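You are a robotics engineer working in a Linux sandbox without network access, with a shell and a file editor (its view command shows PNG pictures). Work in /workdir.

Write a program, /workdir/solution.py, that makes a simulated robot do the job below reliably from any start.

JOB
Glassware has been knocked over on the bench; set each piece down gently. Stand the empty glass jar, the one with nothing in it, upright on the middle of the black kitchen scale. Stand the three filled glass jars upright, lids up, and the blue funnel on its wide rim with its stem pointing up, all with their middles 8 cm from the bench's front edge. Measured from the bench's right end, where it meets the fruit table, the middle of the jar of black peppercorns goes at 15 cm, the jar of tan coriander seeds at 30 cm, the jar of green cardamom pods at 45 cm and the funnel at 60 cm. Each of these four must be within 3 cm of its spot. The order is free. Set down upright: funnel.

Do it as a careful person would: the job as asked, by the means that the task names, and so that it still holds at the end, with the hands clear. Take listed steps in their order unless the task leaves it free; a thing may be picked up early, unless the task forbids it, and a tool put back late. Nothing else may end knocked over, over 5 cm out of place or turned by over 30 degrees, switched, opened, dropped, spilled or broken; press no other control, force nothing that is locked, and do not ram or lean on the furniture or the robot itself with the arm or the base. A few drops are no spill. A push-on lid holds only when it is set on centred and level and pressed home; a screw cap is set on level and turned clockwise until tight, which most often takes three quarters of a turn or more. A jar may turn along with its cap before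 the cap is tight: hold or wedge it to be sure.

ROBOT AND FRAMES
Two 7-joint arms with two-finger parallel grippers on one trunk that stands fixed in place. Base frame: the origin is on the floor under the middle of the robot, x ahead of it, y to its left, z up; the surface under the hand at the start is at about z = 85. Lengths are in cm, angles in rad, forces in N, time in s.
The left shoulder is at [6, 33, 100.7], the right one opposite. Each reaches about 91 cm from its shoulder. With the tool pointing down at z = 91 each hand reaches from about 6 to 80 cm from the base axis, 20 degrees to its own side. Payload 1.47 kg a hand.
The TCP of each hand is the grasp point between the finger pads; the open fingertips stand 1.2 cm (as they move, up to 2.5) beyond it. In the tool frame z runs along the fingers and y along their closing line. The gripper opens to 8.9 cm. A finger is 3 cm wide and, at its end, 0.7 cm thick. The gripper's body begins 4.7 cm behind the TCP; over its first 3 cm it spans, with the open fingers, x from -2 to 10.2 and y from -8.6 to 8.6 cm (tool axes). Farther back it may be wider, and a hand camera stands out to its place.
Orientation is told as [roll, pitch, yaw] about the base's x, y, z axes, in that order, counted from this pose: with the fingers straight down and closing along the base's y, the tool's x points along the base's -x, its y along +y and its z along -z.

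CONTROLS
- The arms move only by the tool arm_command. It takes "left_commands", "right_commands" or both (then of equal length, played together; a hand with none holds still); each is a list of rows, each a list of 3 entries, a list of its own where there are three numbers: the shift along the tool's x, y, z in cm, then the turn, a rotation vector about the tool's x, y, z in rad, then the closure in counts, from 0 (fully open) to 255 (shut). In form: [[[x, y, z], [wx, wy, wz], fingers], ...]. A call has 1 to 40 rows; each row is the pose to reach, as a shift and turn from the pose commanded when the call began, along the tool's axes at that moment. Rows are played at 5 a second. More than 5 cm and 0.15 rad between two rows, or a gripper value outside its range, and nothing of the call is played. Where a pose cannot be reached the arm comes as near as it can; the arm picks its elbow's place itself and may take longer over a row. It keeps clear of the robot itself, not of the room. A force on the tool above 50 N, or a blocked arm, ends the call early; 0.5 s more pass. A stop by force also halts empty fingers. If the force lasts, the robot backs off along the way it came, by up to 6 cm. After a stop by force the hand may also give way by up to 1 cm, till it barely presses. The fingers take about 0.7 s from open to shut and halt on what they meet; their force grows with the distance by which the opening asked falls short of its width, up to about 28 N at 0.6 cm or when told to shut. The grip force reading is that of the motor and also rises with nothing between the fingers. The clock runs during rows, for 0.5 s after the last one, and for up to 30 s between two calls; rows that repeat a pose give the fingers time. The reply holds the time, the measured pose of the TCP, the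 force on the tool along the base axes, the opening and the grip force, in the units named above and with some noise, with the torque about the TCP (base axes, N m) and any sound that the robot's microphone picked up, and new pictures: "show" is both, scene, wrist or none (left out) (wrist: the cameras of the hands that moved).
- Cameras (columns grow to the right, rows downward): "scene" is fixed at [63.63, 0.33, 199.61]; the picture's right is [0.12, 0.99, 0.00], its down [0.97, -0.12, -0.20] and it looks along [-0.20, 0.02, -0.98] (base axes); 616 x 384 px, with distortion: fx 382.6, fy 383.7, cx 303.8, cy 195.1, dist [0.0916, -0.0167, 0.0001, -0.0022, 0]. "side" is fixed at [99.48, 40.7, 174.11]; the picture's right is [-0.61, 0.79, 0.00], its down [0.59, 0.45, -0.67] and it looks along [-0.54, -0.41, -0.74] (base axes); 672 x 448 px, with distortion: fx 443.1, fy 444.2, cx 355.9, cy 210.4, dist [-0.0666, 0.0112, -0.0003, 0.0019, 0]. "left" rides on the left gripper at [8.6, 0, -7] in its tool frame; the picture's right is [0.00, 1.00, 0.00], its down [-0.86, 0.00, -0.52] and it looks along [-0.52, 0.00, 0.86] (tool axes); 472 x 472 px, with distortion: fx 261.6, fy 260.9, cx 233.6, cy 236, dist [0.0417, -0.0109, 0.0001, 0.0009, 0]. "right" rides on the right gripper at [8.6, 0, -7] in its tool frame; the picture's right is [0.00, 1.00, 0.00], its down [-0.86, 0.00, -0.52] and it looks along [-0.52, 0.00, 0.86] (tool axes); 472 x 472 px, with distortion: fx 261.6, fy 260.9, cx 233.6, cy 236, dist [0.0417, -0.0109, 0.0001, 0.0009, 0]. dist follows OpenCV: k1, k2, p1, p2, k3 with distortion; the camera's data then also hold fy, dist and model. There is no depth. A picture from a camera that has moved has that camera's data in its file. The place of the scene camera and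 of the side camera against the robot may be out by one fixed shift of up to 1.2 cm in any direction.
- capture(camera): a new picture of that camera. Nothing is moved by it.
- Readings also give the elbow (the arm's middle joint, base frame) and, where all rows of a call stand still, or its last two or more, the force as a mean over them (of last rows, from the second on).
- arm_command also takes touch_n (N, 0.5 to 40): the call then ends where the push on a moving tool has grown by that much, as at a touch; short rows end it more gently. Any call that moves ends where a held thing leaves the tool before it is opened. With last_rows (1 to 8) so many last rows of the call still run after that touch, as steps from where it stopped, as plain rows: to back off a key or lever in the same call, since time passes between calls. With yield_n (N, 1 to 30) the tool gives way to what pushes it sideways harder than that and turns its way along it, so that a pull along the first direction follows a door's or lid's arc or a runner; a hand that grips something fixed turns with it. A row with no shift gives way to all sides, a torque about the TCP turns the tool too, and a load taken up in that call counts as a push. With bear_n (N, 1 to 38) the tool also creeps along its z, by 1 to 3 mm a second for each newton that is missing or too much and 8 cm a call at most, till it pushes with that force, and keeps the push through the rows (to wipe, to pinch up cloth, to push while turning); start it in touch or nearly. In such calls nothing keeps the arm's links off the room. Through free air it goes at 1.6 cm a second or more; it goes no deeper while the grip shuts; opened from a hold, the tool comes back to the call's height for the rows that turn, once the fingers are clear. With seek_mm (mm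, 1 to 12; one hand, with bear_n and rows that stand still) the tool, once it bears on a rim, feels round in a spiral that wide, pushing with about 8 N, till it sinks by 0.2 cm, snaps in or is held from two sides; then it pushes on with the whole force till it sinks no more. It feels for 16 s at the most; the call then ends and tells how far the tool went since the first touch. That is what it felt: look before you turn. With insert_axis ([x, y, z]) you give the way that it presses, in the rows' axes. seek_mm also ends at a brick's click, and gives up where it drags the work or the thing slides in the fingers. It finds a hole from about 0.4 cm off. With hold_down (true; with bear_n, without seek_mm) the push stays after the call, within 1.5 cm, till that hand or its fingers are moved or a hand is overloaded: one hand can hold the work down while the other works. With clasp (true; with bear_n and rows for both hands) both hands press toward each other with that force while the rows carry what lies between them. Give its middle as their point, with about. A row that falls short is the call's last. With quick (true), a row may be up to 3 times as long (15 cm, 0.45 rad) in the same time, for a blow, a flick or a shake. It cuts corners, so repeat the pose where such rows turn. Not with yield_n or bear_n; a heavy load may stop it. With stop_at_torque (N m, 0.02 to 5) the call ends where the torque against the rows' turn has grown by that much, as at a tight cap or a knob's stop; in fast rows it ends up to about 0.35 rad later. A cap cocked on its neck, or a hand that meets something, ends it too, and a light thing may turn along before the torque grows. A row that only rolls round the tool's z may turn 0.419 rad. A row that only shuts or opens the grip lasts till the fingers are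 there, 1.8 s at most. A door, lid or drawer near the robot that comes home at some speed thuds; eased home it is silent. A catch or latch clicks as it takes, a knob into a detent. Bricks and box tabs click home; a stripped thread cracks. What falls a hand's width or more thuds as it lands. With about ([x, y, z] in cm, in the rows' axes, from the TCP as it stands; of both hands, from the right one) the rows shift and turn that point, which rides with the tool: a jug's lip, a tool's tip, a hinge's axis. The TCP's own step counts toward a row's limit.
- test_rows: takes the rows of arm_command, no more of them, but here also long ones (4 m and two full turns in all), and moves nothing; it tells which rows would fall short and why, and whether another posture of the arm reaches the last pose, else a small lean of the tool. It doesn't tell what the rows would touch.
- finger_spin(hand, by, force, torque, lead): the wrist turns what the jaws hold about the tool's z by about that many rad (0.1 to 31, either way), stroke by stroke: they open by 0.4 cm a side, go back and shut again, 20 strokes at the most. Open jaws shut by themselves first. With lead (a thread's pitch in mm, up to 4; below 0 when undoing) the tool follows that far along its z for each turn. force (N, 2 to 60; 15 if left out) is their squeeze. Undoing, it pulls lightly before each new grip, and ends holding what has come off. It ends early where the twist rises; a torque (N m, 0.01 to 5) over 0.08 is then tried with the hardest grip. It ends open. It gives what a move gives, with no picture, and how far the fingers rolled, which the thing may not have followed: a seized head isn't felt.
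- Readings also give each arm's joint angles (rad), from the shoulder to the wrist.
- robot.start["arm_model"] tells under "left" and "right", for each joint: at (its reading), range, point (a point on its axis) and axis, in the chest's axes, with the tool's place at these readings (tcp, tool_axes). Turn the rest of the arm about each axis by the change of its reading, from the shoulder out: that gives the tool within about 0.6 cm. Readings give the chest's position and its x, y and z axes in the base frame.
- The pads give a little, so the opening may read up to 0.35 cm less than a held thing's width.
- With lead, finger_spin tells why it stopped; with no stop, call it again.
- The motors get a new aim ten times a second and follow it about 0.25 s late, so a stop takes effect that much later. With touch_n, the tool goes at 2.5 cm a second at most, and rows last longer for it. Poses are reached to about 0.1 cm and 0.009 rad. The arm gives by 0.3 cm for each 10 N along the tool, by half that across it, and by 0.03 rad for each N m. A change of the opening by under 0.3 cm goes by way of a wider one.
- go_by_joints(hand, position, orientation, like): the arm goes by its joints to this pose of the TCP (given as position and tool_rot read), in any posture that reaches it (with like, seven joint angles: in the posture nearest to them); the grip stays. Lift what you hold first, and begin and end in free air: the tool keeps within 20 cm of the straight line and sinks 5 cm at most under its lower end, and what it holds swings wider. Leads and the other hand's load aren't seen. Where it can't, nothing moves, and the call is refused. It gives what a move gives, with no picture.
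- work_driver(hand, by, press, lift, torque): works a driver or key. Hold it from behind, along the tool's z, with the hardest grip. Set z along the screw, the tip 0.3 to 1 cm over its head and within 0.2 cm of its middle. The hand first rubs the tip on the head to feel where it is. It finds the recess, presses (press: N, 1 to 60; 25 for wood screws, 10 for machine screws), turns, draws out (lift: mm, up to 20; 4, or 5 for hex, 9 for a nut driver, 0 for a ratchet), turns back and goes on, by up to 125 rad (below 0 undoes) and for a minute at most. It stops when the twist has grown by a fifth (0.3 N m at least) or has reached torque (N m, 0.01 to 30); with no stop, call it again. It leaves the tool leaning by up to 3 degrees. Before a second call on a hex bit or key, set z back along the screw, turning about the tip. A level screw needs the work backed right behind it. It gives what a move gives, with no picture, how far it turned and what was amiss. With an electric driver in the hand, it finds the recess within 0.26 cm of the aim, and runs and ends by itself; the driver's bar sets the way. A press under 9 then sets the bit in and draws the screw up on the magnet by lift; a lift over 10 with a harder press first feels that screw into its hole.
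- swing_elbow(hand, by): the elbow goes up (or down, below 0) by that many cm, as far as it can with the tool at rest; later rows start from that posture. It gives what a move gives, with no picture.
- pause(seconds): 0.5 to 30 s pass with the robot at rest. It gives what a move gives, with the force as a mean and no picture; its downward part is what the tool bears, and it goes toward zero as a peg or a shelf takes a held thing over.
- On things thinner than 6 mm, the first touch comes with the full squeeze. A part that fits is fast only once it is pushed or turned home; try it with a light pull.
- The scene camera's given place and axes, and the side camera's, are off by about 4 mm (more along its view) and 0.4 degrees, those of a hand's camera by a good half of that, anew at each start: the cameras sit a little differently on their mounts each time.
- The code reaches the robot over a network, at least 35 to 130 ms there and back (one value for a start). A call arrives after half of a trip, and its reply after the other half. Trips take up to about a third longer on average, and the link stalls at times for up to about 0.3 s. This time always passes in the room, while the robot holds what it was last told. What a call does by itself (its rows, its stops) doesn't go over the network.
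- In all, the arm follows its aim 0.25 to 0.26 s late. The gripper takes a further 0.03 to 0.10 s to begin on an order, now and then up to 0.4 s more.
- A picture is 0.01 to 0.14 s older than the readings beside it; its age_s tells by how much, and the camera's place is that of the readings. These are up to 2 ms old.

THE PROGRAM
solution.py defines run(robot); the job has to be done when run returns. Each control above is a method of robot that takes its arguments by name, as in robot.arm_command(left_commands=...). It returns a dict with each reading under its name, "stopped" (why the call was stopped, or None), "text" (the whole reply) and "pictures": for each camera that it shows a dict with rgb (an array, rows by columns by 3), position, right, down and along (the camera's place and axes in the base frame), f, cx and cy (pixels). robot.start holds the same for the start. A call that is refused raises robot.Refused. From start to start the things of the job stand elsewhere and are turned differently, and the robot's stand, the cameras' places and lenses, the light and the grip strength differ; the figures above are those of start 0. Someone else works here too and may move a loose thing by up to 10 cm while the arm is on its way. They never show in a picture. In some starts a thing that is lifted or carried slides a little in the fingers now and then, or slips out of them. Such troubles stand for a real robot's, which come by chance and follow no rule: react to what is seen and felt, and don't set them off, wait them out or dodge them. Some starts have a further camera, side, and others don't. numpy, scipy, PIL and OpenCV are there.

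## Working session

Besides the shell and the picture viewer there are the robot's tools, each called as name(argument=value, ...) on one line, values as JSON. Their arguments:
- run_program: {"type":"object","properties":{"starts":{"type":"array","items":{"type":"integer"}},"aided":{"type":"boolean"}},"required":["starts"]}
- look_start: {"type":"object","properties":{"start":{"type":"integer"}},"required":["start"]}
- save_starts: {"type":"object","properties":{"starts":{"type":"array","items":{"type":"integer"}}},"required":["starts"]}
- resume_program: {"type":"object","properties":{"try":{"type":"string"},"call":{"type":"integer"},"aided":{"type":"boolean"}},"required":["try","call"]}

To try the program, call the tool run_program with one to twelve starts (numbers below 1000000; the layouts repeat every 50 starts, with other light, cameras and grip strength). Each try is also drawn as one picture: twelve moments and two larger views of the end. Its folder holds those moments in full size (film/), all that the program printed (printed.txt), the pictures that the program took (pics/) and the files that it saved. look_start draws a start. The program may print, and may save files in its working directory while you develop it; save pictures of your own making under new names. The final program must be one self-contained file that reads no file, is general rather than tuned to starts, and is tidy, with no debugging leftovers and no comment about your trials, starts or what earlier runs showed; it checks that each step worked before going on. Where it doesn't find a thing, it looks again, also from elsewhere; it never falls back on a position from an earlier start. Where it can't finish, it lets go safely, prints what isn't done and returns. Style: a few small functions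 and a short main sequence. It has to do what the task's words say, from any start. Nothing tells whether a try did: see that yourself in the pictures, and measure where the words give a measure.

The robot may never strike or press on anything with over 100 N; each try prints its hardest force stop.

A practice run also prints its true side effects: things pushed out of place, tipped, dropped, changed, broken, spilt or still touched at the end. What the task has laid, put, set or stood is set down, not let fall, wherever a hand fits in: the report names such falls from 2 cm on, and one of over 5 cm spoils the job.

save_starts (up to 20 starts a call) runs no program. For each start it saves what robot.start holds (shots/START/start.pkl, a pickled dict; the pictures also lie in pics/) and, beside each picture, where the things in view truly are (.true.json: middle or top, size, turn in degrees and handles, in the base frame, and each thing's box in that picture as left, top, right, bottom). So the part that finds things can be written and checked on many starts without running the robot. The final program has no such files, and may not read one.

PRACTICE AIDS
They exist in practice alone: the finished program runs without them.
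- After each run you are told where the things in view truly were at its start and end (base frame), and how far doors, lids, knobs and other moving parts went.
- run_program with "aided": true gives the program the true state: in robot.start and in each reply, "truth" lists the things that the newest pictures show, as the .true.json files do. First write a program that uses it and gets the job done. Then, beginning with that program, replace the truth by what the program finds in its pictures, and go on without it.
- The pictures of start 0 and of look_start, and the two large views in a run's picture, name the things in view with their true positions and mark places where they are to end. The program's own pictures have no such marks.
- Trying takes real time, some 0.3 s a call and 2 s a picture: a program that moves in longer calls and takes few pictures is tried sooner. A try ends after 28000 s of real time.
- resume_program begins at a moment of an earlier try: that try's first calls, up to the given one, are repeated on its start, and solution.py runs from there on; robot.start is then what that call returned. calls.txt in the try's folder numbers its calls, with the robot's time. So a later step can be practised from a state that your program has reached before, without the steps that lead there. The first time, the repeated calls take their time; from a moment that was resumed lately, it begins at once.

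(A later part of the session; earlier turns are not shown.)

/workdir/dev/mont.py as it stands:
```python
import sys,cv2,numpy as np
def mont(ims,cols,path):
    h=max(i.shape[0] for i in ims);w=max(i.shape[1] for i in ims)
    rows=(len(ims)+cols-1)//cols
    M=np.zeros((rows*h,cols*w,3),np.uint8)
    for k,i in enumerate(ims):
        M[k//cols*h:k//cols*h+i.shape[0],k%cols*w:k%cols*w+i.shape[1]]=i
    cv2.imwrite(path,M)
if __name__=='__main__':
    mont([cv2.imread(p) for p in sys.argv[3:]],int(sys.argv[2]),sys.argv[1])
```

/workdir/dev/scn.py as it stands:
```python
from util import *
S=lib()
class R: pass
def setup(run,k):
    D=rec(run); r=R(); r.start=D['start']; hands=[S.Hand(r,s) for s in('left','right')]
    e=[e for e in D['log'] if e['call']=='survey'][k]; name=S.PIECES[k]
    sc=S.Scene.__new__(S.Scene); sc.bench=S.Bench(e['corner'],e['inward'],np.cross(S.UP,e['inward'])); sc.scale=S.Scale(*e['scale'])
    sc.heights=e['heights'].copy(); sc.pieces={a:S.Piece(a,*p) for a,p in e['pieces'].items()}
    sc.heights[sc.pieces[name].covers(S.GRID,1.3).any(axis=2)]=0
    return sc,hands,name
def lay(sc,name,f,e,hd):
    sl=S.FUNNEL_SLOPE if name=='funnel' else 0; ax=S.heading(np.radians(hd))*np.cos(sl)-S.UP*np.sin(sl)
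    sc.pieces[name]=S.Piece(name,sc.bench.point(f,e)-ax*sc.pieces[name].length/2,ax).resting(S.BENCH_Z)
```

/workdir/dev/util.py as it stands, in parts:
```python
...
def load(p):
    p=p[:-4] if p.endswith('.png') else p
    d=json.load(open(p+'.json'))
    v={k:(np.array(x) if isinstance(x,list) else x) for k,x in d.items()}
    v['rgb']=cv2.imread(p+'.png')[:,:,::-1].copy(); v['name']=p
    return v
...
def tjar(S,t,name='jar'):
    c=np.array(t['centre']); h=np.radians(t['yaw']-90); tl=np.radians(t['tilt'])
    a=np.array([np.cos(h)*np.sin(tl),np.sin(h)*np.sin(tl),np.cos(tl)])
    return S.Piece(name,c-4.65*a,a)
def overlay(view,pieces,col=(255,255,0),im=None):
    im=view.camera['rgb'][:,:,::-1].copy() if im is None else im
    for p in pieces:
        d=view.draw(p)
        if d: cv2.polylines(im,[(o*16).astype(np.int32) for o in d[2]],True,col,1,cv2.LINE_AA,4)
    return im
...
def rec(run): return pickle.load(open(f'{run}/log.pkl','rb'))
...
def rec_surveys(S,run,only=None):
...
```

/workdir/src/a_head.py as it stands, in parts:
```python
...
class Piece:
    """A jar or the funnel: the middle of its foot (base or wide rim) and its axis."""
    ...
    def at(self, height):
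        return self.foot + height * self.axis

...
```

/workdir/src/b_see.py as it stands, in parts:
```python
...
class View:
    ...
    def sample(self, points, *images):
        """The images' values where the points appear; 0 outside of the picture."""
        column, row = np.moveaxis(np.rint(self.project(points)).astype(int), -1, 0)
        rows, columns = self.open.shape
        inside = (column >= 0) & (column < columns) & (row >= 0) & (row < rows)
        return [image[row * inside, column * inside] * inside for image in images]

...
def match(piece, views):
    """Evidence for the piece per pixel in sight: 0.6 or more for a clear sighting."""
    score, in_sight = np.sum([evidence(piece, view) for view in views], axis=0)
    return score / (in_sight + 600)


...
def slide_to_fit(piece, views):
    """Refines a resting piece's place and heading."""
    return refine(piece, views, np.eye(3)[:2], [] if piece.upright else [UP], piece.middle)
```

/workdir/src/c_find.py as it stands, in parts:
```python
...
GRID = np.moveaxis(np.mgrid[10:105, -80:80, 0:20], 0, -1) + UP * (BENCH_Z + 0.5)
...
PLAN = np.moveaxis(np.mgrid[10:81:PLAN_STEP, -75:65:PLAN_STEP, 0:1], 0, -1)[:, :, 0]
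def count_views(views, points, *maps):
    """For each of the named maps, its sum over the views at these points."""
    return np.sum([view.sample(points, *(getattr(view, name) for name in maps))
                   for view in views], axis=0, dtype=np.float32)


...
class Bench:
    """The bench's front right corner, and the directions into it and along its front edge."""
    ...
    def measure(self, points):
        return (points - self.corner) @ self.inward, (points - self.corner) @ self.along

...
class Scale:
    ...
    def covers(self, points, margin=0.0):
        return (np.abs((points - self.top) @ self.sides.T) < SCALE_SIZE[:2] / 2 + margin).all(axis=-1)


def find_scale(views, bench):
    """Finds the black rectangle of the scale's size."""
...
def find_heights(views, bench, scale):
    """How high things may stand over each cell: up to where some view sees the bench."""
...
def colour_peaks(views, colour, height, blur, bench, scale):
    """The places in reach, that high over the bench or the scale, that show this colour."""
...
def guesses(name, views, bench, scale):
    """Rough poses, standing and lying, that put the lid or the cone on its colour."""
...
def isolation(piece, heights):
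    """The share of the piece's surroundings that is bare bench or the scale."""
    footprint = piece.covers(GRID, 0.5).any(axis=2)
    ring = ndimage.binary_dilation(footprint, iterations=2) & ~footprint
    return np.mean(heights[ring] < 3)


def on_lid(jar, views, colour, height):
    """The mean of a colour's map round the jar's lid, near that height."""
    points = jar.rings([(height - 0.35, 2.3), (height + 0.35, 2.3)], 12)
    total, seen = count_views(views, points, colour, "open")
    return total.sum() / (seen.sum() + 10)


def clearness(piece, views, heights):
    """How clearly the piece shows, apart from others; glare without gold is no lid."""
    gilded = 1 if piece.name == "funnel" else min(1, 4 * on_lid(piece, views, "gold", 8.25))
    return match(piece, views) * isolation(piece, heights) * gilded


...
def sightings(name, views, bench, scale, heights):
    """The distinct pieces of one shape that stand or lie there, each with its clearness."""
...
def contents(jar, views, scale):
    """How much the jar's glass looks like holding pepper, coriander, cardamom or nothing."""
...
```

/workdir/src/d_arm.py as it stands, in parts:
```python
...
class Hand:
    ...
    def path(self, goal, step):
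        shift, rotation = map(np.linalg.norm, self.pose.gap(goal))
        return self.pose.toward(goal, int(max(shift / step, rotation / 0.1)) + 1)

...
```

```bash
cd /workdir; J=/tmp/bash_jobs.1000/3b9d72643760; ls $J; cat $J/rc $J/stdout $J/stderr; ps aux | grep t35 | head; ls -la out/sc*.pkl
```

```text
pid
rc
stderr
stdout
waiter
0
788
{'run': 'runs/010_start11', 'i': 61, 'name': 'coriander jar', 'miss': False, 'same': np.True_, 'err': np.float64(0.5235794670359945), 'dot': np.float64(-0.998338584467515), 'c': array([0.  , 0.77, 0.  , 0.  ]), 'up': np.False_}
{'run': 'runs/010_start11', 'i': 85, 'name': 'coriander jar', 'miss': False, 'same': np.True_, 'err': np.float64(0.5374700702435342), 'dot': np.float64(-0.9976801199382289), 'c': array([0.  , 0.77, 0.  , 0.  ]), 'up': np.False_}
{'run': 'runs/010_start11', 'i': 111, 'name': 'coriander jar', 'miss': False, 'same': np.True_, 'err': np.float64(0.5079974514620443), 'dot': np.float64(-0.9976714249037054), 'c': array([0.  , 0.77, 0.  , 0.  ]), 'up': np.False_}
{'run': 'runs/010_start11', 'i': 170, 'name': 'coriander jar', 'miss': False, 'same': np.True_, 'err': np.float64(0.5383591769663861), 'dot': np.float64(-0.9980730592422689), 'c': array([0.  , 0.77, 0.  , 0.  ]), 'up': np.False_}
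{'run': 'runs/010_start14', 'i': 61, 'name': 'coriander jar', 'miss': False, 'same': np.True_, 'err': np.float64(0.5592882855163004), 'dot': np.float64(-0.9998036266037671), 'c': array([0.01, 0.85, 0.  , 0.  ]), 'up': np.False_}
{'run': 'runs/010_start14', 'i': 87, 'name': 'coriander jar', 'miss': False, 'same': np.True_, 'err': np.float64(0.5677945475452872), 'dot': np.float64(-0.9997977184313678), 'c': array([0.01, 0.86, 0.  , 0.  ]), 'up': np.False_}
{'run': 'runs/010_start14', 'i': 113, 'name': 'coriander jar', 'miss': False, 'same': np.True_, 'err': np.float64(0.5483802659915736), 'dot': np.float64(-0.9997921446521961), 'c': array([0.01, 0.84, 0.  , 0.  ]), 'up': np.False_}
{'run': 'runs/010_start16', 'i': 61, 'name': 'coriander jar', 'miss': False, 'same': np.True_, 'err': np.float64(0.2837858797812029), 'dot': np.float64(-0.9999996608258863), 'c': array([0.02, 0.7 , 0.  , 0.  ]), 'up': np.False_}
{'run': 'runs/010_start16', 'i': 87, 'name': 'coriander jar', 'miss': False, 'same': np.True_, 'err': np.float64(0.315581772740807), 'dot': np.float64(-0.9999923549059287), 'c': array([0.02, 0.7 , 0.  , 0.  ]), 'up': np.False_}
{'run': 'runs/010_start16', 'i': 113, 'name': 'coriander jar', 'miss': False, 'same': np.True_, 'err': np.float64(0.2788936243554852), 'dot': np.float64(-0.9999897183066683), 'c': array([0.02, 0.7 , 0.  , 0.  ]), 'up': np.False_}
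{'run': 'runs/010_start16', 'i': 172, 'name': 'coriander jar', 'miss': False, 'same': np.True_, 'err': np.float64(0.28410771615274555), 'dot': np.float64(-0.999997170861332), 'c': array([0.02, 0.71, 0.  , 0.  ]), 'up': np.False_}
{'run': 'runs/011_start19', 'i': 35, 'name': 'pepper jar', 'miss': False, 'same': np.True_, 'err': np.float64(0.45892116683540785), 'dot': np.float64(-0.9998407447608667), 'c': array([0.26, 0.02, 0.  , 0.  ]), 'up': np.False_}
{'run': 'runs/011_start19', 'i': 61, 'name': 'pepper jar', 'miss': False, 'same': np.True_, 'err': np.float64(0.4717697542167085), 'dot': np.float64(-0.9998279598700917), 'c': array([0.26, 0.02, 0.  , 0.  ]), 'up': np.False_}
{'run': 'runs/011_start19', 'i': 100, 'name': 'pepper jar', 'miss': False, 'same': np.True_, 'err': np.float64(0.43926129364281746), 'dot': np.float64(-0.999807225135449), 'c': array([0.26, 0.02, 0.  , 0.  ]), 'up': np.False_}
{'run': 'runs/011_start19', 'i': 163, 'name': 'empty jar', 'miss': False, 'same': np.False_, 'err': np.float64(25.429291438218364), 'dot': np.float64(-0.35434162698383664), 'c': array([0.07, 0.27, 0.  , 0.  ]), 'up': np.False_}
{'run': 'runs/011_start19', 'i': 214, 'name': 'empty jar', 'miss': True, 'had': True}
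{'run': 'runs/011_start19', 'i': 241, 'name': 'empty jar', 'miss': True, 'had': True}
{'run': 'runs/011_start21', 'i': 156, 'name': 'pepper jar', 'miss': False, 'same': np.True_, 'err': np.float64(0.42853605041333587), 'dot': np.float64(-0.999906661611882), 'c': array([0.37, 0.03, 0.  , 0.  ]), 'up': np.False_}
{'run': 'runs/011_start21', 'i': 183, 'name': 'pepper jar', 'miss': False, 'same': np.True_, 'err': np.float64(0.41263416640792305), 'dot': np.float64(-0.9998423660887654), 'c': array([0.37, 0.03, 0.  , 0.  ]), 'up': np.False_}
{'run': 'runs/011_start21', 'i': 210, 'name': 'pepper jar', 'miss': False, 'same': np.True_, 'err': np.float64(0.405702492188993), 'dot': np.float64(-0.9998165404049284), 'c': array([0.37, 0.03, 0.  , 0.  ]), 'up': np.False_}
{'run': 'runs/011_start21', 'i': 304, 'name': 'pepper jar', 'miss': False, 'same': np.True_, 'err': np.float64(0.5570722582446908), 'dot': np.float64(-0.9976667473643461), 'c': array([0.41, 0.01, 0.  , 0.  ]), 'up': np.False_}
{'run': 'runs/012_start17', 'i': 35, 'name': 'pepper jar', 'miss': False, 'same': np.True_, 'err': np.float64(0.5399423789056648), 'dot': np.float64(-0.9999836192939144), 'c': array([0.31, 0.05, 0.  , 0.  ]), 'up': np.False_}
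{'run': 'runs/012_start17', 'i': 81, 'name': 'pepper jar', 'miss': False, 'same': np.True_, 'err': np.float64(0.5526672733390234), 'dot': np.float64(-0.9999170610905599), 'c': array([0.3 , 0.05, 0.  , 0.  ]), 'up': np.False_}
{'run': 'runs/012_start17', 'i': 107, 'name': 'pepper jar', 'miss': False, 'same': np.True_, 'err': np.float64(0.517815595459997), 'dot': np.float64(-0.9999254538391902), 'c': array([0.31, 0.05, 0.  , 0.  ]), 'up': np.False_}
{'run': 'runs/012_start23', 'i': 35, 'name': 'pepper jar', 'miss': False, 'same': np.True_, 'err': np.float64(0.26352743465982587), 'dot': np.float64(-0.9999114396181121), 'c': array([0.3 , 0.04, 0.  , 0.  ]), 'up': np.False_}
{'run': 'runs/012_start23', 'i': 61, 'name': 'pepper jar', 'miss': False, 'same': np.True_, 'err': np.float64(0.2791270385137363), 'dot': np.float64(-0.9998285238443441), 'c': array([0.32, 0.05, 0.  , 0.  ]), 'up': np.False_}
{'run': 'runs/012_start23', 'i': 87, 'name': 'pepper jar', 'miss': False, 'same': np.True_, 'err': np.float64(0.2554011399840558), 'dot': np.float64(-0.9998002728004576), 'c': array([0.32, 0.05, 0.  , 0.  ]), 'up': np.False_}
{'run': 'runs/012_start23', 'i': 113, 'name': 'pepper jar', 'miss': False, 'same': np.True_, 'err': np.float64(0.2608244124799038), 'dot': np.float64(-0.9999427390681666), 'c': array([0.32, 0.05, 0.  , 0.  ]), 'up': np.False_}
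{'run': 'runs/012_start23', 'i': 172, 'name': 'pepper jar', 'miss': False, 'same': np.True_, 'err': np.float64(0.2898594678612232), 'dot': np.float64(-0.9998968743964114), 'c': array([0.32, 0.05, 0.  , 0.  ]), 'up': np.False_}
{'run': 'runs/012_start25', 'i': 66, 'name': 'pepper jar', 'miss': False, 'same': np.False_, 'err': np.float64(53.23385851120136), 'dot': np.float64(0.9854991250232752), 'c': array([0.01, 0.14, 0.  , 0.17]), 'up': np.False_}
{'run': 'runs/012_start25', 'i': 324, 'name': 'coriander jar', 'miss': False, 'same': np.False_, 'err': np.float64(48.767871452460724), 'dot': np.float64(1.0), 'c': array([0.04, 0.35, 0.  , 0.  ]), 'up': np.True_}
{'run': 'runs/008_start9', 'i': 113, 'name': 'empty jar', 'miss': False, 'same': np.True_, 'err': np.float64(0.2949072048723593), 'dot': np.float64(-0.9998797400871478), 'c': array([0.  , 0.  , 0.  , 0.39]), 'up': np.False_}
{'run': 'runs/010_start13', 'i': 61, 'name': 'coriander jar', 'miss': False, 'same': np.True_, 'err': np.float64(0.6400642108868762), 'dot': np.float64(-0.9999809494727021), 'c': array([0.01, 0.64, 0.  , 0.  ]), 'up': np.False_}
{'run': 'runs/010_start13', 'i': 87, 'name': 'coriander jar', 'miss': False, 'same': np.True_, 'err': np.float64(0.5868959564745603), 'dot': np.float64(-0.9999994283806367), 'c': array([0.01, 0.64, 0.  , 0.  ]), 'up': np.False_}
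{'run': 'runs/010_start13', 'i': 113, 'name': 'coriander jar', 'miss': False, 'same': np.True_, 'err': np.float64(0.5855878458695292), 'dot': np.float64(-0.9999926355211118), 'c': array([0.01, 0.65, 0.  , 0.  ]), 'up': np.False_}
{'run': 'runs/010_start13', 'i': 175, 'name': 'coriander jar', 'miss': False, 'same': np.True_, 'err': np.float64(0.6228133064281891), 'dot': np.float64(-0.9999964523157301), 'c': array([0.01, 0.66, 0.  , 0.  ]), 'up': np.False_}
{'run': 'runs/010_start13', 'i': 202, 'name': 'coriander jar', 'miss': False, 'same': np.True_, 'err': np.float64(0.6749835617154956), 'dot': np.float64(-0.9999999847167244), 'c': array([0.01, 0.65, 0.  , 0.  ]), 'up': np.False_}
{'run': 'runs/010_start13', 'i': 229, 'name': 'coriander jar', 'miss': False, 'same': np.True_, 'err': np.float64(0.5874667142134372), 'dot': np.float64(-0.9999983299638445), 'c': array([0.01, 0.65, 0.  , 0.  ]), 'up': np.False_}
{'run': 'runs/011_start17', 'i': 35, 'name': 'pepper jar', 'miss': False, 'same': np.True_, 'err': np.float64(0.41138588191327186), 'dot': np.float64(-0.9999798500580378), 'c': array([0.37, 0.01, 0.  , 0.  ]), 'up': np.False_}
{'run': 'runs/011_start17', 'i': 61, 'name': 'pepper jar', 'miss': False, 'same': np.True_, 'err': np.float64(0.3935388556520444), 'dot': np.float64(-0.9999100164017957), 'c': array([0.38, 0.01, 0.  , 0.  ]), 'up': np.False_}
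{'run': 'runs/011_start17', 'i': 61, 'name': 'coriander jar', 'miss': False, 'same': np.True_, 'err': np.float64(0.5341840027375955), 'dot': np.float64(-0.9999999933940268), 'c': array([0.  , 0.73, 0.  , 0.  ]), 'up': np.False_}
{'run': 'runs/011_start17', 'i': 87, 'name': 'pepper jar', 'miss': False, 'same': np.True_, 'err': np.float64(0.42707772539447975), 'dot': np.float64(-0.9999286039175365), 'c': array([0.38, 0.01, 0.  , 0.  ]), 'up': np.False_}
{'run': 'runs/011_start17', 'i': 87, 'name': 'coriander jar', 'miss': False, 'same': np.True_, 'err': np.float64(0.5333143107433976), 'dot': np.float64(-0.9999783179657659), 'c': array([0.  , 0.75, 0.  , 0.  ]), 'up': np.False_}
{'run': 'runs/011_start17', 'i': 113, 'name': 'pepper jar', 'miss': False, 'same': np.True_, 'err': np.float64(0.4235232441648134), 'dot': np.float64(-0.9999847072132066), 'c': array([0.38, 0.02, 0.  , 0.  ]), 'up': np.False_}
{'run': 'runs/011_start17', 'i': 113, 'name': 'coriander jar', 'miss': False, 'same': np.True_, 'err': np.float64(0.5382277198502371), 'dot': np.float64(-0.9999836049810201), 'c': array([0.  , 0.74, 0.  , 0.  ]), 'up': np.False_}
{'run': 'runs/011_start17', 'i': 172, 'name': 'coriander jar', 'miss': False, 'same': np.True_, 'err': np.float64(0.5318730007932364), 'dot': np.float64(-0.9999926289848312), 'c': array([0.  , 0.74, 0.  , 0.  ]), 'up': np.False_}
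{'run': 'runs/011_start17', 'i': 250, 'name': 'empty jar', 'miss': False, 'same': np.True_, 'err': np.float64(8.248172088764157), 'dot': np.float64(0.9959847670206929), 'c': array([0.08, 0.  , 0.  , 0.28]), 'up': np.False_}
{'run': 'runs/011_start17', 'i': 270, 'name': 'empty jar', 'miss': False, 'same': np.True_, 'err': np.float64(0.660579107063256), 'dot': np.float64(-0.9998760555285909), 'c': array([0.01, 0.02, 0.  , 0.35]), 'up': np.False_}
{'run': 'runs/011_start20', 'i': 35, 'name': 'pepper jar', 'miss': False, 'same': np.True_, 'err': np.float64(0.5751474371633976), 'dot': np.float64(-0.9997741926224184), 'c': array([0.27, 0.07, 0.  , 0.  ]), 'up': np.False_}
{'run': 'runs/011_start20', 'i': 61, 'name': 'pepper jar', 'miss': False, 'same': np.True_, 'err': np.float64(0.5866355976566059), 'dot': np.float64(-0.999754379065146), 'c': array([0.28, 0.07, 0.  , 0.  ]), 'up': np.False_}
{'run': 'runs/011_start20', 'i': 61, 'name': 'coriander jar', 'miss': False, 'same': np.True_, 'err': np.float64(0.2823797168002716), 'dot': np.float64(-0.9569104423731475), 'c': array([0.  , 0.72, 0.  , 0.  ]), 'up': np.False_}
{'run': 'runs/011_start20', 'i': 86, 'name': 'pepper jar', 'miss': False, 'same': np.True_, 'err': np.float64(0.5687347492872368), 'dot': np.float64(-0.9997247124107123), 'c': array([0.29, 0.07, 0.  , 0.  ]), 'up': np.False_}
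{'run': 'runs/011_start20', 'i': 86, 'name': 'coriander jar', 'miss': False, 'same': np.True_, 'err': np.float64(0.2390526868431882), 'dot': np.float64(-0.9565058710273344), 'c': array([0.  , 0.72, 0.  , 0.  ]), 'up': np.False_}
{'run': 'runs/011_start20', 'i': 112, 'name': 'pepper jar', 'miss': False, 'same': np.True_, 'err': np.float64(0.5585647971616059), 'dot': np.float64(-0.9997250606080812), 'c': array([0.28, 0.07, 0.  , 0.  ]), 'up': np.False_}
{'run': 'runs/011_start20', 'i': 112, 'name': 'coriander jar', 'miss': False, 'same': np.True_, 'err': np.float64(0.26587009504524606), 'dot': np.float64(-0.9564429932417441), 'c': array([0.  , 0.73, 0.  , 0.  ]), 'up': np.False_}
{'run': 'runs/011_start20', 'i': 171, 'name': 'coriander jar', 'miss': False, 'same': np.True_, 'err': np.float64(0.26036358294864426), 'dot': np.float64(-0.9573024386295261), 'c': array([0.  , 0.72, 0.  , 0.  ]), 'up': np.False_}
{'run': 'runs/012_start19', 'i': 35, 'name': 'pepper jar', 'miss': False, 'same': np.True_, 'err': np.float64(0.4941683981579927), 'dot': np.float64(-0.9999834285775143), 'c': array([0.26, 0.02, 0.  , 0.  ]), 'up': np.False_}
{'run': 'runs/012_start19', 'i': 61, 'name': 'pepper jar', 'miss': False, 'same': np.True_, 'err': np.float64(0.48784646156847117), 'dot': np.float64(-0.9999664675848674), 'c': array([0.26, 0.02, 0.  , 0.  ]), 'up': np.False_}
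{'run': 'runs/012_start19', 'i': 87, 'name': 'pepper jar', 'miss': False, 'same': np.True_, 'err': np.float64(0.48428032586669945), 'dot': np.float64(-0.9999964769433087), 'c': array([0.26, 0.02, 0.  , 0.  ]), 'up': np.False_}
{'run': 'runs/012_start19', 'i': 113, 'name': 'pepper jar', 'miss': False, 'same': np.True_, 'err': np.float64(0.4979158047386691), 'dot': np.float64(-0.9999996525703344), 'c': array([0.26, 0.02, 0.  , 0.  ]), 'up': np.False_}
{'run': 'runs/012_start24', 'i': 61, 'name': 'coriander jar', 'miss': False, 'same': np.True_, 'err': np.float64(0.6358914044738582), 'dot': np.float64(-0.9999291628810258), 'c': array([0.01, 0.79, 0.  , 0.  ]), 'up': np.False_}
{'run': 'runs/012_start24', 'i': 87, 'name': 'coriander jar', 'miss': False, 'same': np.True_, 'err': np.float64(0.6381154421771813), 'dot': np.float64(-0.9998773425967922), 'c': array([0.  , 0.79, 0.  , 0.  ]), 'up': np.False_}
{'run': 'runs/012_start24', 'i': 113, 'name': 'coriander jar', 'miss': False, 'same': np.True_, 'err': np.float64(0.6415415717606793), 'dot': np.float64(-0.9997966421758999), 'c': array([0. , 0.8, 0. , 0. ]), 'up': np.False_}
{'run': 'runs/012_start24', 'i': 172, 'name': 'coriander jar', 'miss': False, 'same': np.True_, 'err': np.float64(0.654213468323443), 'dot': np.float64(-0.9998978113556964), 'c': array([0.  , 0.79, 0.  , 0.  ]), 'up': np.False_}
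{'run': 'runs/012_start24', 'i': 199, 'name': 'coriander jar', 'miss': False, 'same': np.True_, 'err': np.float64(0.6500700749697889), 'dot': np.float64(-0.9999291695591846), 'c': array([0.  , 0.79, 0.  , 0.  ]), 'up': np.False_}
pepper jar False 68 min [0.01 0.   0.   0.  ] max [0.67 0.14 0.   0.17] margin [-0.16  0.2   0.2 ]
coriander jar False 117 min [0.   0.64 0.   0.  ] max [0.02 0.86 0.   0.  ] margin [0.63 0.64 0.64]
cardamom jar False 132 min [0.   0.05 0.6  0.  ] max [0.05 0.13 0.83 0.  ] margin [0.49 0.51 0.51]
empty jar False 162 min [0. 0. 0. 0.] max [0.08 0.27 0.   0.4 ] margin [-0.27  0.2   0.31]
pepper jar True 129 min [0.12 0.01 0.   0.  ] max [0.74 0.2  0.   0.17] margin [-0.05 -0.04 -0.04]
coriander jar True 80 min [0.   0.35 0.   0.  ] max [0.08 0.95 0.   0.  ] margin [0.3  0.45 0.46]
cardamom jar True 65 min [0.01 0.11 0.16 0.  ] max [0.13 0.27 0.66 0.  ] margin [-0.05 -0.04 -0.04]
empty jar True 33 min [0.   0.   0.   0.32] max [0.   0.05 0.   0.4 ] margin [0.27 0.29 0.29]
[ 0.25  0.54 53.23]

real	22m57.596s
user	42m23.361s
sys	0m5.875s
agent     5162  0.0  0.0   4320  2692 ?        S    21:50   0:00 grep t35
-rw-r--r-- 1 agent agent 54623 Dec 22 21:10 out/sc0.pkl
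-rw-r--r-- 1 agent agent 53200 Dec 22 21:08 out/sc1.pkl
```

```bash
cd /workdir && cat dev/sv.py; python3 - <<'E'
import sys; sys.path.insert(0,'dev')
from util import *
D=rec('runs/012_start25')
for t in D['start']['truth']: print({k:v for k,v in t.items() if k in('name','centre','top','yaw','tilt','size')})
E
```

```text
from util import *
import sys
S=lib(); D=rec(sys.argv[1]); VV=views_of(S,D); i=int(sys.argv[2]); e=D['log'][i]
V=[];k=i-1
while 'photograph' in D['log'][k].get('stack',[]): V=VV[k]+V; k-=1
P=[S.Piece(n,*p) for n,p in e['pieces'].items()]
mont([overlay(v,P) for v in V[-10:]],4,'out/a.png')
{'name': 'glass spice jar', 'centre': [48.1, 1.9, 87.7], 'size': [5.4, 5.4, 9.3], 'yaw': -90.0, 'tilt': 90}
{'name': 'kitchen scale pan', 'top': [35.8, 28.0, 86.8], 'size': [14.6, 14.0], 'yaw': -90.0}
{'name': 'glass spice jar', 'centre': [49.1, -13.8, 87.7], 'size': [5.4, 5.4, 9.3], 'yaw': -90.0, 'tilt': 90}
{'name': 'packing bench', 'top': [35.0, 50.0, 85.0], 'size': [180.0, 23.0], 'yaw': -90.0}
{'name': 'glass spice jar', 'centre': [57.0, -25.2, 87.7], 'size': [5.4, 5.4, 9.3], 'yaw': 0.0, 'tilt': 90}
{'name': 'glass spice jar', 'centre': [67.1, -28.4, 89.6], 'size': [5.4, 5.4, 9.3], 'yaw': 130.0, 'tilt': 0}
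{'name': 'funnel', 'centre': [68.3, 19.4, 87.4], 'size': [13.5, 11.5, 12.5], 'yaw': -8.0, 'tilt': 113}
{'name': 'lid', 'centre': [43.9, 1.9, 87.7], 'size': [5.1, 5.1, 1.5], 'yaw': -90.0, 'tilt': 90}
{'name': 'kitchen scale tare button', 'centre': [25.4, 22.5, 86.9]}
{'name': 'lid', 'centre': [44.9, -13.8, 87.7], 'size': [5.1, 5.1, 1.5], 'yaw': -90.0, 'tilt': 90}
{'name': 'kitchen scale', 'centre': [34.0, 28.0, 85.9], 'size': [17.0, 22.0, 1.8], 'yaw': -90.0, 'tilt': 0}
```

```bash
cd /workdir && cat > dev/t37.py <<'E'
from scn import *
F=pickle.load(open('out/sc0.pkl','rb'))+pickle.load(open('out/sc1.pkl','rb'))
import itertools
bad=0;n=0;un=0
for run,G in itertools.groupby(F,key=lambda o:o['run']):
    L=rec(run)['log']
    for o in G:
        if o['miss'] or o['up'] or o['err']>1: continue
        e=L[o['i']]; T=[t for k in range(o['i']-5,o['i']) for t in L[k].get('reply',{}).get('truth',[])]
        p=S.Piece('j',*e['pieces'][o['name']])
        t=min([t for t in T if t['name']=='glass spice jar'],key=lambda t:np.linalg.norm(t['centre']-p.middle)); j=tjar(S,t)
        lids=[np.array(l['centre'])-t['centre'] for l in T if l['name']=='lid']; lids=[d for d in lids if abs(np.linalg.norm(d)-4.2)<.5 and abs(d@j.axis)>3.5]
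        if not lids: un+=1; 
        else:
            n+=1
            if np.sign(lids[0]@j.axis)*o['dot']<0: bad+=1; print(run,o['i'],o['name'])
print(n,bad,un)
E
python3 dev/t37.py
cat > dev/t38.py <<'E'
from scn import *
import sys
run,i=sys.argv[1],int(sys.argv[2])
sv=next(rec_surveys(S,run,only=[i])); e=sv['got']; b=S.Bench(e['corner'],e['inward'],np.cross(S.UP,e['inward'])); V=sv['V']
sc=S.find_scale(V,b); H=S.find_heights(V,b,sc); J=S.sightings('jar',V,b,sc,H)
for c,j in J: print('%.2f'%c,'m %.2f'%S.match(j,V),'iso %.2f'%S.isolation(j,H),'gold %.2f'%S.on_lid(j,V,'gold',8.25),'lus %.2f'%S.on_lid(j,V,'lustre',8.95),j.middle,j.axis,S.contents(j,V,sc))
print([(t['centre'],t['tilt']) for t in sv['truth'] if t['name']=='glass spice jar'])
print({k:S.Piece(k,*p).middle for k,p in e['pieces'].items()})
mont([overlay(v,[j for _,j in J]) for v in V],4,sys.argv[3])
E
export OMP_NUM_THREADS=1; python3 dev/t38.py runs/012_start25 66 out/a.png > /tmp/a.txt & python3 dev/t38.py runs/011_start19 163 out/b.png; wait; cat /tmp/a.txt
```

```text
476 0 0
1.33 m 1.33 iso 1.00 gold 0.56 lus 0.52 [ 34.34 -32.64  89.75] [0. 0. 1.] [0.34 0.06 0.   0.  ]
0.63 m 0.63 iso 1.00 gold 0.75 lus 0.46 [53.7  -8.77 87.61] [-1. -0.  0.] [0.01 0.1  0.7  0.  ]
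0.59 m 0.59 iso 1.00 gold 0.53 lus 0.43 [ 38.06 -15.98  87.61] [-0.96  0.27  0.  ] [0.01 0.74 0.   0.  ]
0.41 m 0.38 iso 0.86 gold 0.59 lus 0.89 [79.67 48.63 87.61] [0.65 0.76 0.  ] [0.07 0.27 0.   0.  ]
[([84.2, 23.7, 87.7], 90), ([54.1, -8.8, 87.7], 90), ([38.7, -16.1, 87.7], 90), ([34.6, -32.5, 89.6], 0)]
{'funnel': array([72.3 , 23.09, 87.91]), 'pepper jar': array([ 34.34, -32.64,  89.75]), 'coriander jar': array([ 38.06, -15.98,  87.61]), 'cardamom jar': array([53.7 , -8.77, 87.61]), 'empty jar': array([83.93, 50.73, 87.61])}
0.70 m 0.65 iso 1.00 gold 0.62 lus 0.53 [ 50.87 -26.17  87.61] [-1.    0.05  0.  ] [0.   0.83 0.   0.  ]
0.65 m 0.65 iso 1.00 gold 0.65 lus 0.40 [ 48.9  -13.9   87.61] [-1.  0.  0.] [0.01 0.1  0.72 0.  ]
0.64 m 0.64 iso 1.00 gold 0.71 lus 0.45 [47.85  1.72 87.61] [-1.  0.  0.] [0.   0.01 0.   0.38]
0.40 m 0.46 iso 0.88 gold 0.57 lus 0.71 [79.14 45.08 87.61] [-0.99  0.17  0.  ] [0.01 0.14 0.   0.17]
0.32 m 0.71 iso 0.45 gold 0.81 lus 1.72 [83.11 32.07 89.75] [0. 0. 1.] [0.06 0.28 0.   0.  ]
0.32 m 0.46 iso 0.69 gold 0.25 lus 0.25 [80.63 37.86 89.75] [0. 0. 1.] [0.03 0.04 0.   0.3 ]
[([48.1, 1.9, 87.7], 90), ([49.1, -13.8, 87.7], 90), ([50.9, -26.1, 87.7], 90), ([30.8, -36.0, 87.7], 90)]
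{'funnel': array([67.43, 19.45, 87.91]), 'pepper jar': array([ 31.06, -36.16,  87.61]), 'coriander jar': array([ 50.39, -26.16,  87.61]), 'cardamom jar': array([ 48.97, -13.84,  87.61]), 'empty jar': array([47.86,  1.76, 87.61])}
```

View /workdir/out/a.png

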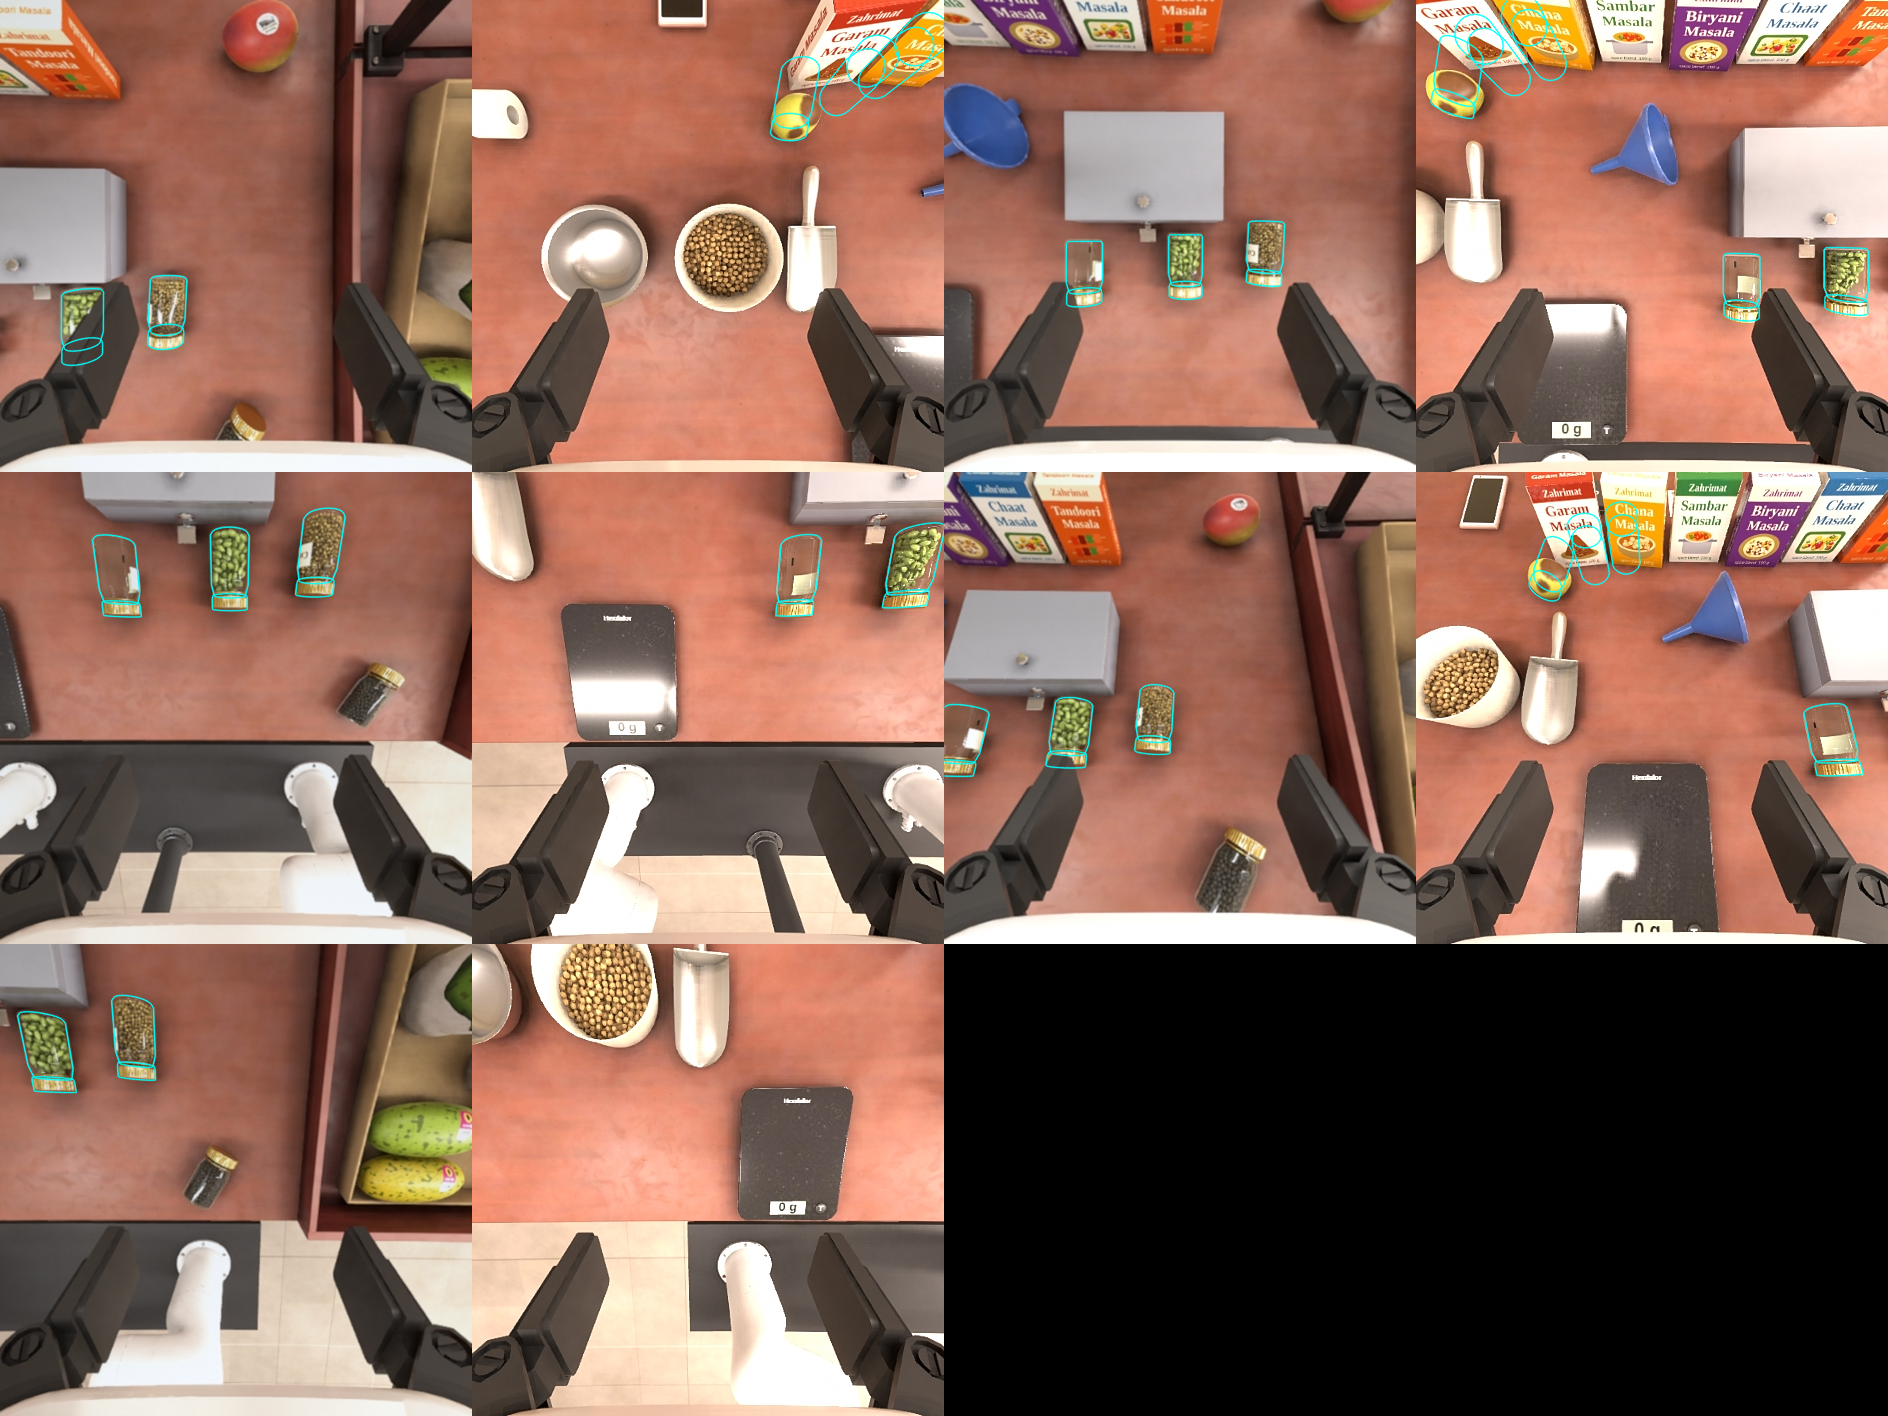

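```bash
cd /workdir && cat > dev/t39.py <<'E'
from scn import *
import sys
run,i=sys.argv[1],int(sys.argv[2]); name=sys.argv[3]
sv=next(rec_surveys(S,run,only=[i])); e=sv['got']; b=S.Bench(e['corner'],e['inward'],np.cross(S.UP,e['inward'])); V=sv['V']
sc=S.find_scale(V,b); H=S.find_heights(V,b,sc); p=S.Piece(name,*e['pieces'][name])
print('match',S.match(p,V),'clear',S.clearness(p,V,H),'iso',S.isolation(p,H),'gold',S.on_lid(p,V,'gold',8.25))
P=S.colour_peaks(V,'lid',p.at(8.6)[2]-85,.8,b,sc); d=np.linalg.norm(P-p.at(8.6),axis=1); print(len(P),d.argmin(),d.min())
for g in S.guesses('jar',V,b,sc):
    if np.linalg.norm(g.at(8.6)-p.at(8.6))<6: f=S.slide_to_fit(g,V); print(g.middle,g.axis,'%.2f'%S.match(g,V),f.middle,f.axis,'%.2f'%S.clearness(f,V,H))
print([np.round(v.sample(p.at(8.6)[None],v.lid,v.open),2).ravel() for v in V])
E
export OMP_NUM_THREADS=1; python3 dev/t39.py runs/012_start25 66 "pepper jar"
```

```text
match 0.6723358110727689 clear 0.6723358110727689 iso 1.0 gold 0.6130632
147 138 0.1980505657499577
[array([0., 0.], dtype=float32), array([-0.,  0.], dtype=float32), array([-0.,  0.], dtype=float32), array([0., 0.], dtype=float32), array([-0.17,  1.  ], dtype=float32), array([-0.,  0.], dtype=float32), array([0.36, 1.  ], dtype=float32), array([-0.,  0.], dtype=float32), array([1., 1.], dtype=float32), array([-0.,  0.], dtype=float32)]
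```

```bash
cd /workdir && cat > dev/t40.py <<'E'
from scn import *
from scipy import ndimage
import sys,itertools
SET=pickle.load(open(f'out/set{sys.argv[1]}.pkl','rb')); OUT=[]
for run,G in itertools.groupby(SET,key=lambda o:o['run']):
    G=list(G)
    for sv in rec_surveys(S,run,only=[o['i'] for o in G]):
        e=sv['got']; b=S.Bench(e['corner'],e['inward'],np.cross(S.UP,e['inward'])); V=sv['V']; sc=S.find_scale(V,b); H=S.find_heights(V,b,sc)
        M={}
        for up,h in((0,2.61),(1,8.6)):
            pts=S.PLAN[::2,::2]+S.UP*(85+h); pts[sc.covers(pts),2]+=1.8
            M[up]=(S.count_views(V,pts,'lid','gold','lustre','open').astype(np.float16),np.minimum(*b.measure(pts))>0)
        OUT.append(dict(run=run,i=sv['i'],H=H.astype(np.int8),M=M,J=[o for o in G if o['i']==sv['i']]))
pickle.dump(OUT,open(f'out/pk{sys.argv[1]}.pkl','wb'))
E
cat > dev/t41.py <<'E'
from scn import *
from scipy import ndimage as nd
F=pickle.load(open('out/pk0.pkl','rb'))+pickle.load(open('out/pk1.pkl','rb'))
XY=S.PLAN[::2,::2,:2]; IX=tuple(np.clip(np.rint(XY-S.GRID[0,0,0,:2]).astype(int),0,None).transpose(2,0,1))
def test(label,f,up):
    R=[]
    for o in F:
        for j in o['J']:
            p=S.Piece('j',j['foot'],j['axis'])
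            if (o['run'][5:],o['i']) in(('012_start25',66),('012_start25',324),('010_start14',87)) and j['name']=='coriander jar': continue
            if p.upright!=up: continue
            (lid,gold,lus,seen),ok=[o['M'][up][0].astype(np.float32),o['M'][up][1]]
            a,mask=f(lid,gold,lus,seen,o['H']); pk=(a==nd.maximum_filter(a,9))&ok&(seen>0)&mask
            P=XY[pk][np.argsort(-a[pk])]; d=np.linalg.norm(P-p.at(8.6)[:2],axis=1); k=np.flatnonzero(d<2)
            R.append((k[0] if len(k) else 999,o['run'][5:],o['i'],j['name'][:4]))
    r=np.array([x[0] for x in R]); print('%-22s'%label,up,len(r),np.percentile(r,[50,90]),np.sort(r)[-8:],max(R)[1:])
g=lambda a,b:nd.gaussian_filter(a,b/.5)
bare=lambda H,n:nd.uniform_filter((H<3).astype(float),n)[IX]
if __name__=='__main__':
  for up in (0,1):
    test('now',lambda l,go,lu,s,H:(g(l/(s+1),.8),True),up)
    test('gold',lambda l,go,lu,s,H:(g(go/(s+1),.8),True),up)
    for n,t in((11,.2),(13,.3),(15,.3),(15,.4)):
        test('bare %d %.1f'%(n,t),lambda l,go,lu,s,H:(g(l/(s+1),.8),bare(H,n)>t),up)
    test('dog',lambda l,go,lu,s,H:(g(l/(s+1),.8)-g(l/(s+1),3),True),up)
    test('dog.6',lambda l,go,lu,s,H:(g(l/(s+1),.6)-g(l/(s+1),3),True),up)
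    test('sum dog',lambda l,go,lu,s,H:(g(l,.8)-g(l,3),True),up)
    test('lid+bare',lambda l,go,lu,s,H:(g(l/(s+1),.8)+bare(H,13),True),up)
    test('gold*bare',lambda l,go,lu,s,H:(g(go/(s+1),.8)*bare(H,13),True),up)
    test('lid+*bare',lambda l,go,lu,s,H:((g(l/(s+1),.8)+.5)*bare(H,13),True),up)
E
export OMP_NUM_THREADS=1; time (python3 dev/t40.py 0 & python3 dev/t40.py 1; wait); python3 dev/t41.py
```

```text
now                    0 144 [4. 6.] [7 7 7 7 7 7 7 8] ('010_start15', 35, 'pepp')
gold                   0 144 [3. 6.] [6 6 6 7 7 7 8 8] ('010_start15', 35, 'pepp')
bare 11 0.2            0 144 [3. 5.] [6 6 6 6 6 6 6 6] ('012_start25', 118, 'empt')
bare 13 0.3            0 144 [3. 5.] [6 6 6 6 6 6 6 6] ('012_start25', 118, 'empt')
bare 15 0.3            0 144 [3. 5.] [6 6 6 7 7 7 7 7] ('012_start25', 118, 'empt')
bare 15 0.4            0 144 [3. 5.] [6 6 6 6 6 6 6 6] ('012_start25', 118, 'empt')
dog                    0 144 [1. 3.] [4 4 4 4 4 4 4 5] ('010_start14', 61, 'cori')
dog.6                  0 144 [1. 3.] [4 4 4 4 4 4 5 5] ('012_start23', 61, 'cori')
sum dog                0 144 [1. 3.] [4 4 4 4 4 4 4 6] ('012_start25', 35, 'pepp')
lid+bare               0 144 [3. 5.] [ 5  5  5  6  7  7  8 10] ('012_start25', 9, 'card')
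gold*bare              0 144 [2. 4.] [5 5 5 5 5 5 5 5] ('012_start25', 35, 'pepp')
lid+*bare              0 144 [3. 5.] [  5   5   5   6   7   8   9 157] ('012_start25', 92, 'card')
now                    1 132 [1. 4.] [  5   5   5   5   5   6   6 999] ('008_start9', 63, 'cori')
gold                   1 132 [  4. 999.] [999 999 999 999 999 999 999 999] ('012_start25', 231, 'empt')
bare 11 0.2            1 132 [1. 3.] [  4   4   4   4   4   4   4 999] ('008_start9', 63, 'cori')
bare 13 0.3            1 132 [1. 3.] [  4   4   4   4   4   4   4 999] ('008_start9', 63, 'cori')
bare 15 0.3            1 132 [1. 4.] [  4   4   5   5   5   5   6 999] ('008_start9', 63, 'cori')
bare 15 0.4            1 132 [1. 3.] [  4   4   4   4   4   4   4 999] ('008_start9', 63, 'cori')
dog                    1 132 [0. 2.] [  2   2   2   2   3   3   3 999] ('008_start9', 63, 'cori')
dog.6                  1 132 [0. 2.] [  2   3   3   3   3   4 999 999] ('009_start6', 63, 'cori')
sum dog                1 132 [0. 2.] [  3   3   3   3   4 999 999 999] ('012_start25', 204, 'card')
lid+bare               1 132 [0. 2.] [  3   3   3   3   4   6   7 999] ('008_start9', 63, 'cori')
gold*bare              1 132 [  3. 999.] [999 999 999 999 999 999 999 999] ('012_start25', 231, 'empt')
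lid+*bare              1 132 [0. 2.] [  3   3   3   3   3   5   8 999] ('008_start9', 63, 'cori')
real	2m10.351s
user	4m5.592s
sys	0m2.470s
```

```bash
cd /workdir && cat > dev/t42.py <<'E'
from t41 import *
import itertools
for run,G in itertools.groupby(F,key=lambda o:o['run']):
    L=rec(run)['log']
    for o in G:
        T=[t['centre'] for k in range(o['i']-5,o['i']) for t in L[k].get('reply',{}).get('truth',[]) if t['name']=='glass spice jar']
        o['J']=[dict(name=k,foot=p[0],axis=p[1]) for k,p in L[o['i']]['pieces'].items() if k!='funnel' and np.linalg.norm(np.array(T)-S.Piece(k,*p).middle,axis=1).min()<1.5]
pickle.dump(F,open('out/pk0.pkl','wb')); pickle.dump([],open('out/pk1.pkl','wb'))
E
python3 dev/t42.py; cat > dev/t43.py <<'E'
from t41 import *
for up in (0,1):
    test('now',lambda l,go,lu,s,H:(g(l/(s+1),.8),True),up)
    for a,b in((.8,2),(.8,3),(.8,4),(.6,2),(1,3)):
        test('dog %.1f %.1f'%(a,b),lambda l,go,lu,s,H:(g(l/(s+1),a)-g(l/(s+1),b),True),up)
    test('dog half',lambda l,go,lu,s,H:(g(l/(s+1),.8)-.6*g(l/(s+1),3),True),up)
    test('gold dog',lambda l,go,lu,s,H:(g(go/(s+1),.8)-g(go/(s+1),3),True),up)
E
python3 dev/t43.py
```

```text
now                    0 475 [4. 6.] [  7   7   7   7   8   8  11 138] ('012_start25', 66, 'pepp')
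dog 0.8 2.0            0 475 [1. 3.] [4 4 4 4 4 4 5 5] ('012_start24', 113, 'card')
dog 0.8 3.0            0 475 [1. 3.] [5 5 5 5 5 5 5 5] ('012_start24', 113, 'cori')
dog 0.8 4.0            0 475 [1. 4.] [5 5 5 5 5 5 5 5] ('012_start24', 113, 'cori')
dog 0.6 2.0            0 475 [1. 4.] [5 5 5 6 6 6 6 6] ('012_start24', 113, 'card')
dog 1.0 3.0            0 475 [1. 4.] [5 5 5 5 5 5 5 5] ('012_start24', 113, 'cori')
dog half               0 475 [1. 4.] [5 5 5 5 5 5 5 5] ('012_start25', 35, 'pepp')
gold dog               0 475 [1. 3.] [5 5 5 5 5 5 5 5] ('012_start24', 113, 'cori')
now                    1 306 [2. 5.] [  7   7   8   8 999 999 999 999] ('008_start9', 140, 'cori')
dog 0.8 2.0            1 306 [1. 3.] [  4   4   4   7  10 999 999 999] ('008_start9', 113, 'cori')
dog 0.8 3.0            1 306 [1. 2.] [  3   3   3   3 999 999 999 999] ('008_start9', 140, 'cori')
dog 0.8 4.0            1 306 [1. 2.] [  3   3   3   3 999 999 999 999] ('008_start9', 140, 'cori')
dog 0.6 2.0            1 306 [1. 6.] [999 999 999 999 999 999 999 999] ('012_start23', 226, 'cori')
dog 1.0 3.0            1 306 [1. 2.] [  3   3   3   3   3   3   3 999] ('008_start9', 113, 'cori')
dog half               1 306 [1. 2.] [  3   3   3   3 999 999 999 999] ('008_start9', 140, 'cori')
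gold dog               1 306 [  2. 999.] [999 999 999 999 999 999 999 999] ('012_start25', 324, 'empt')
```

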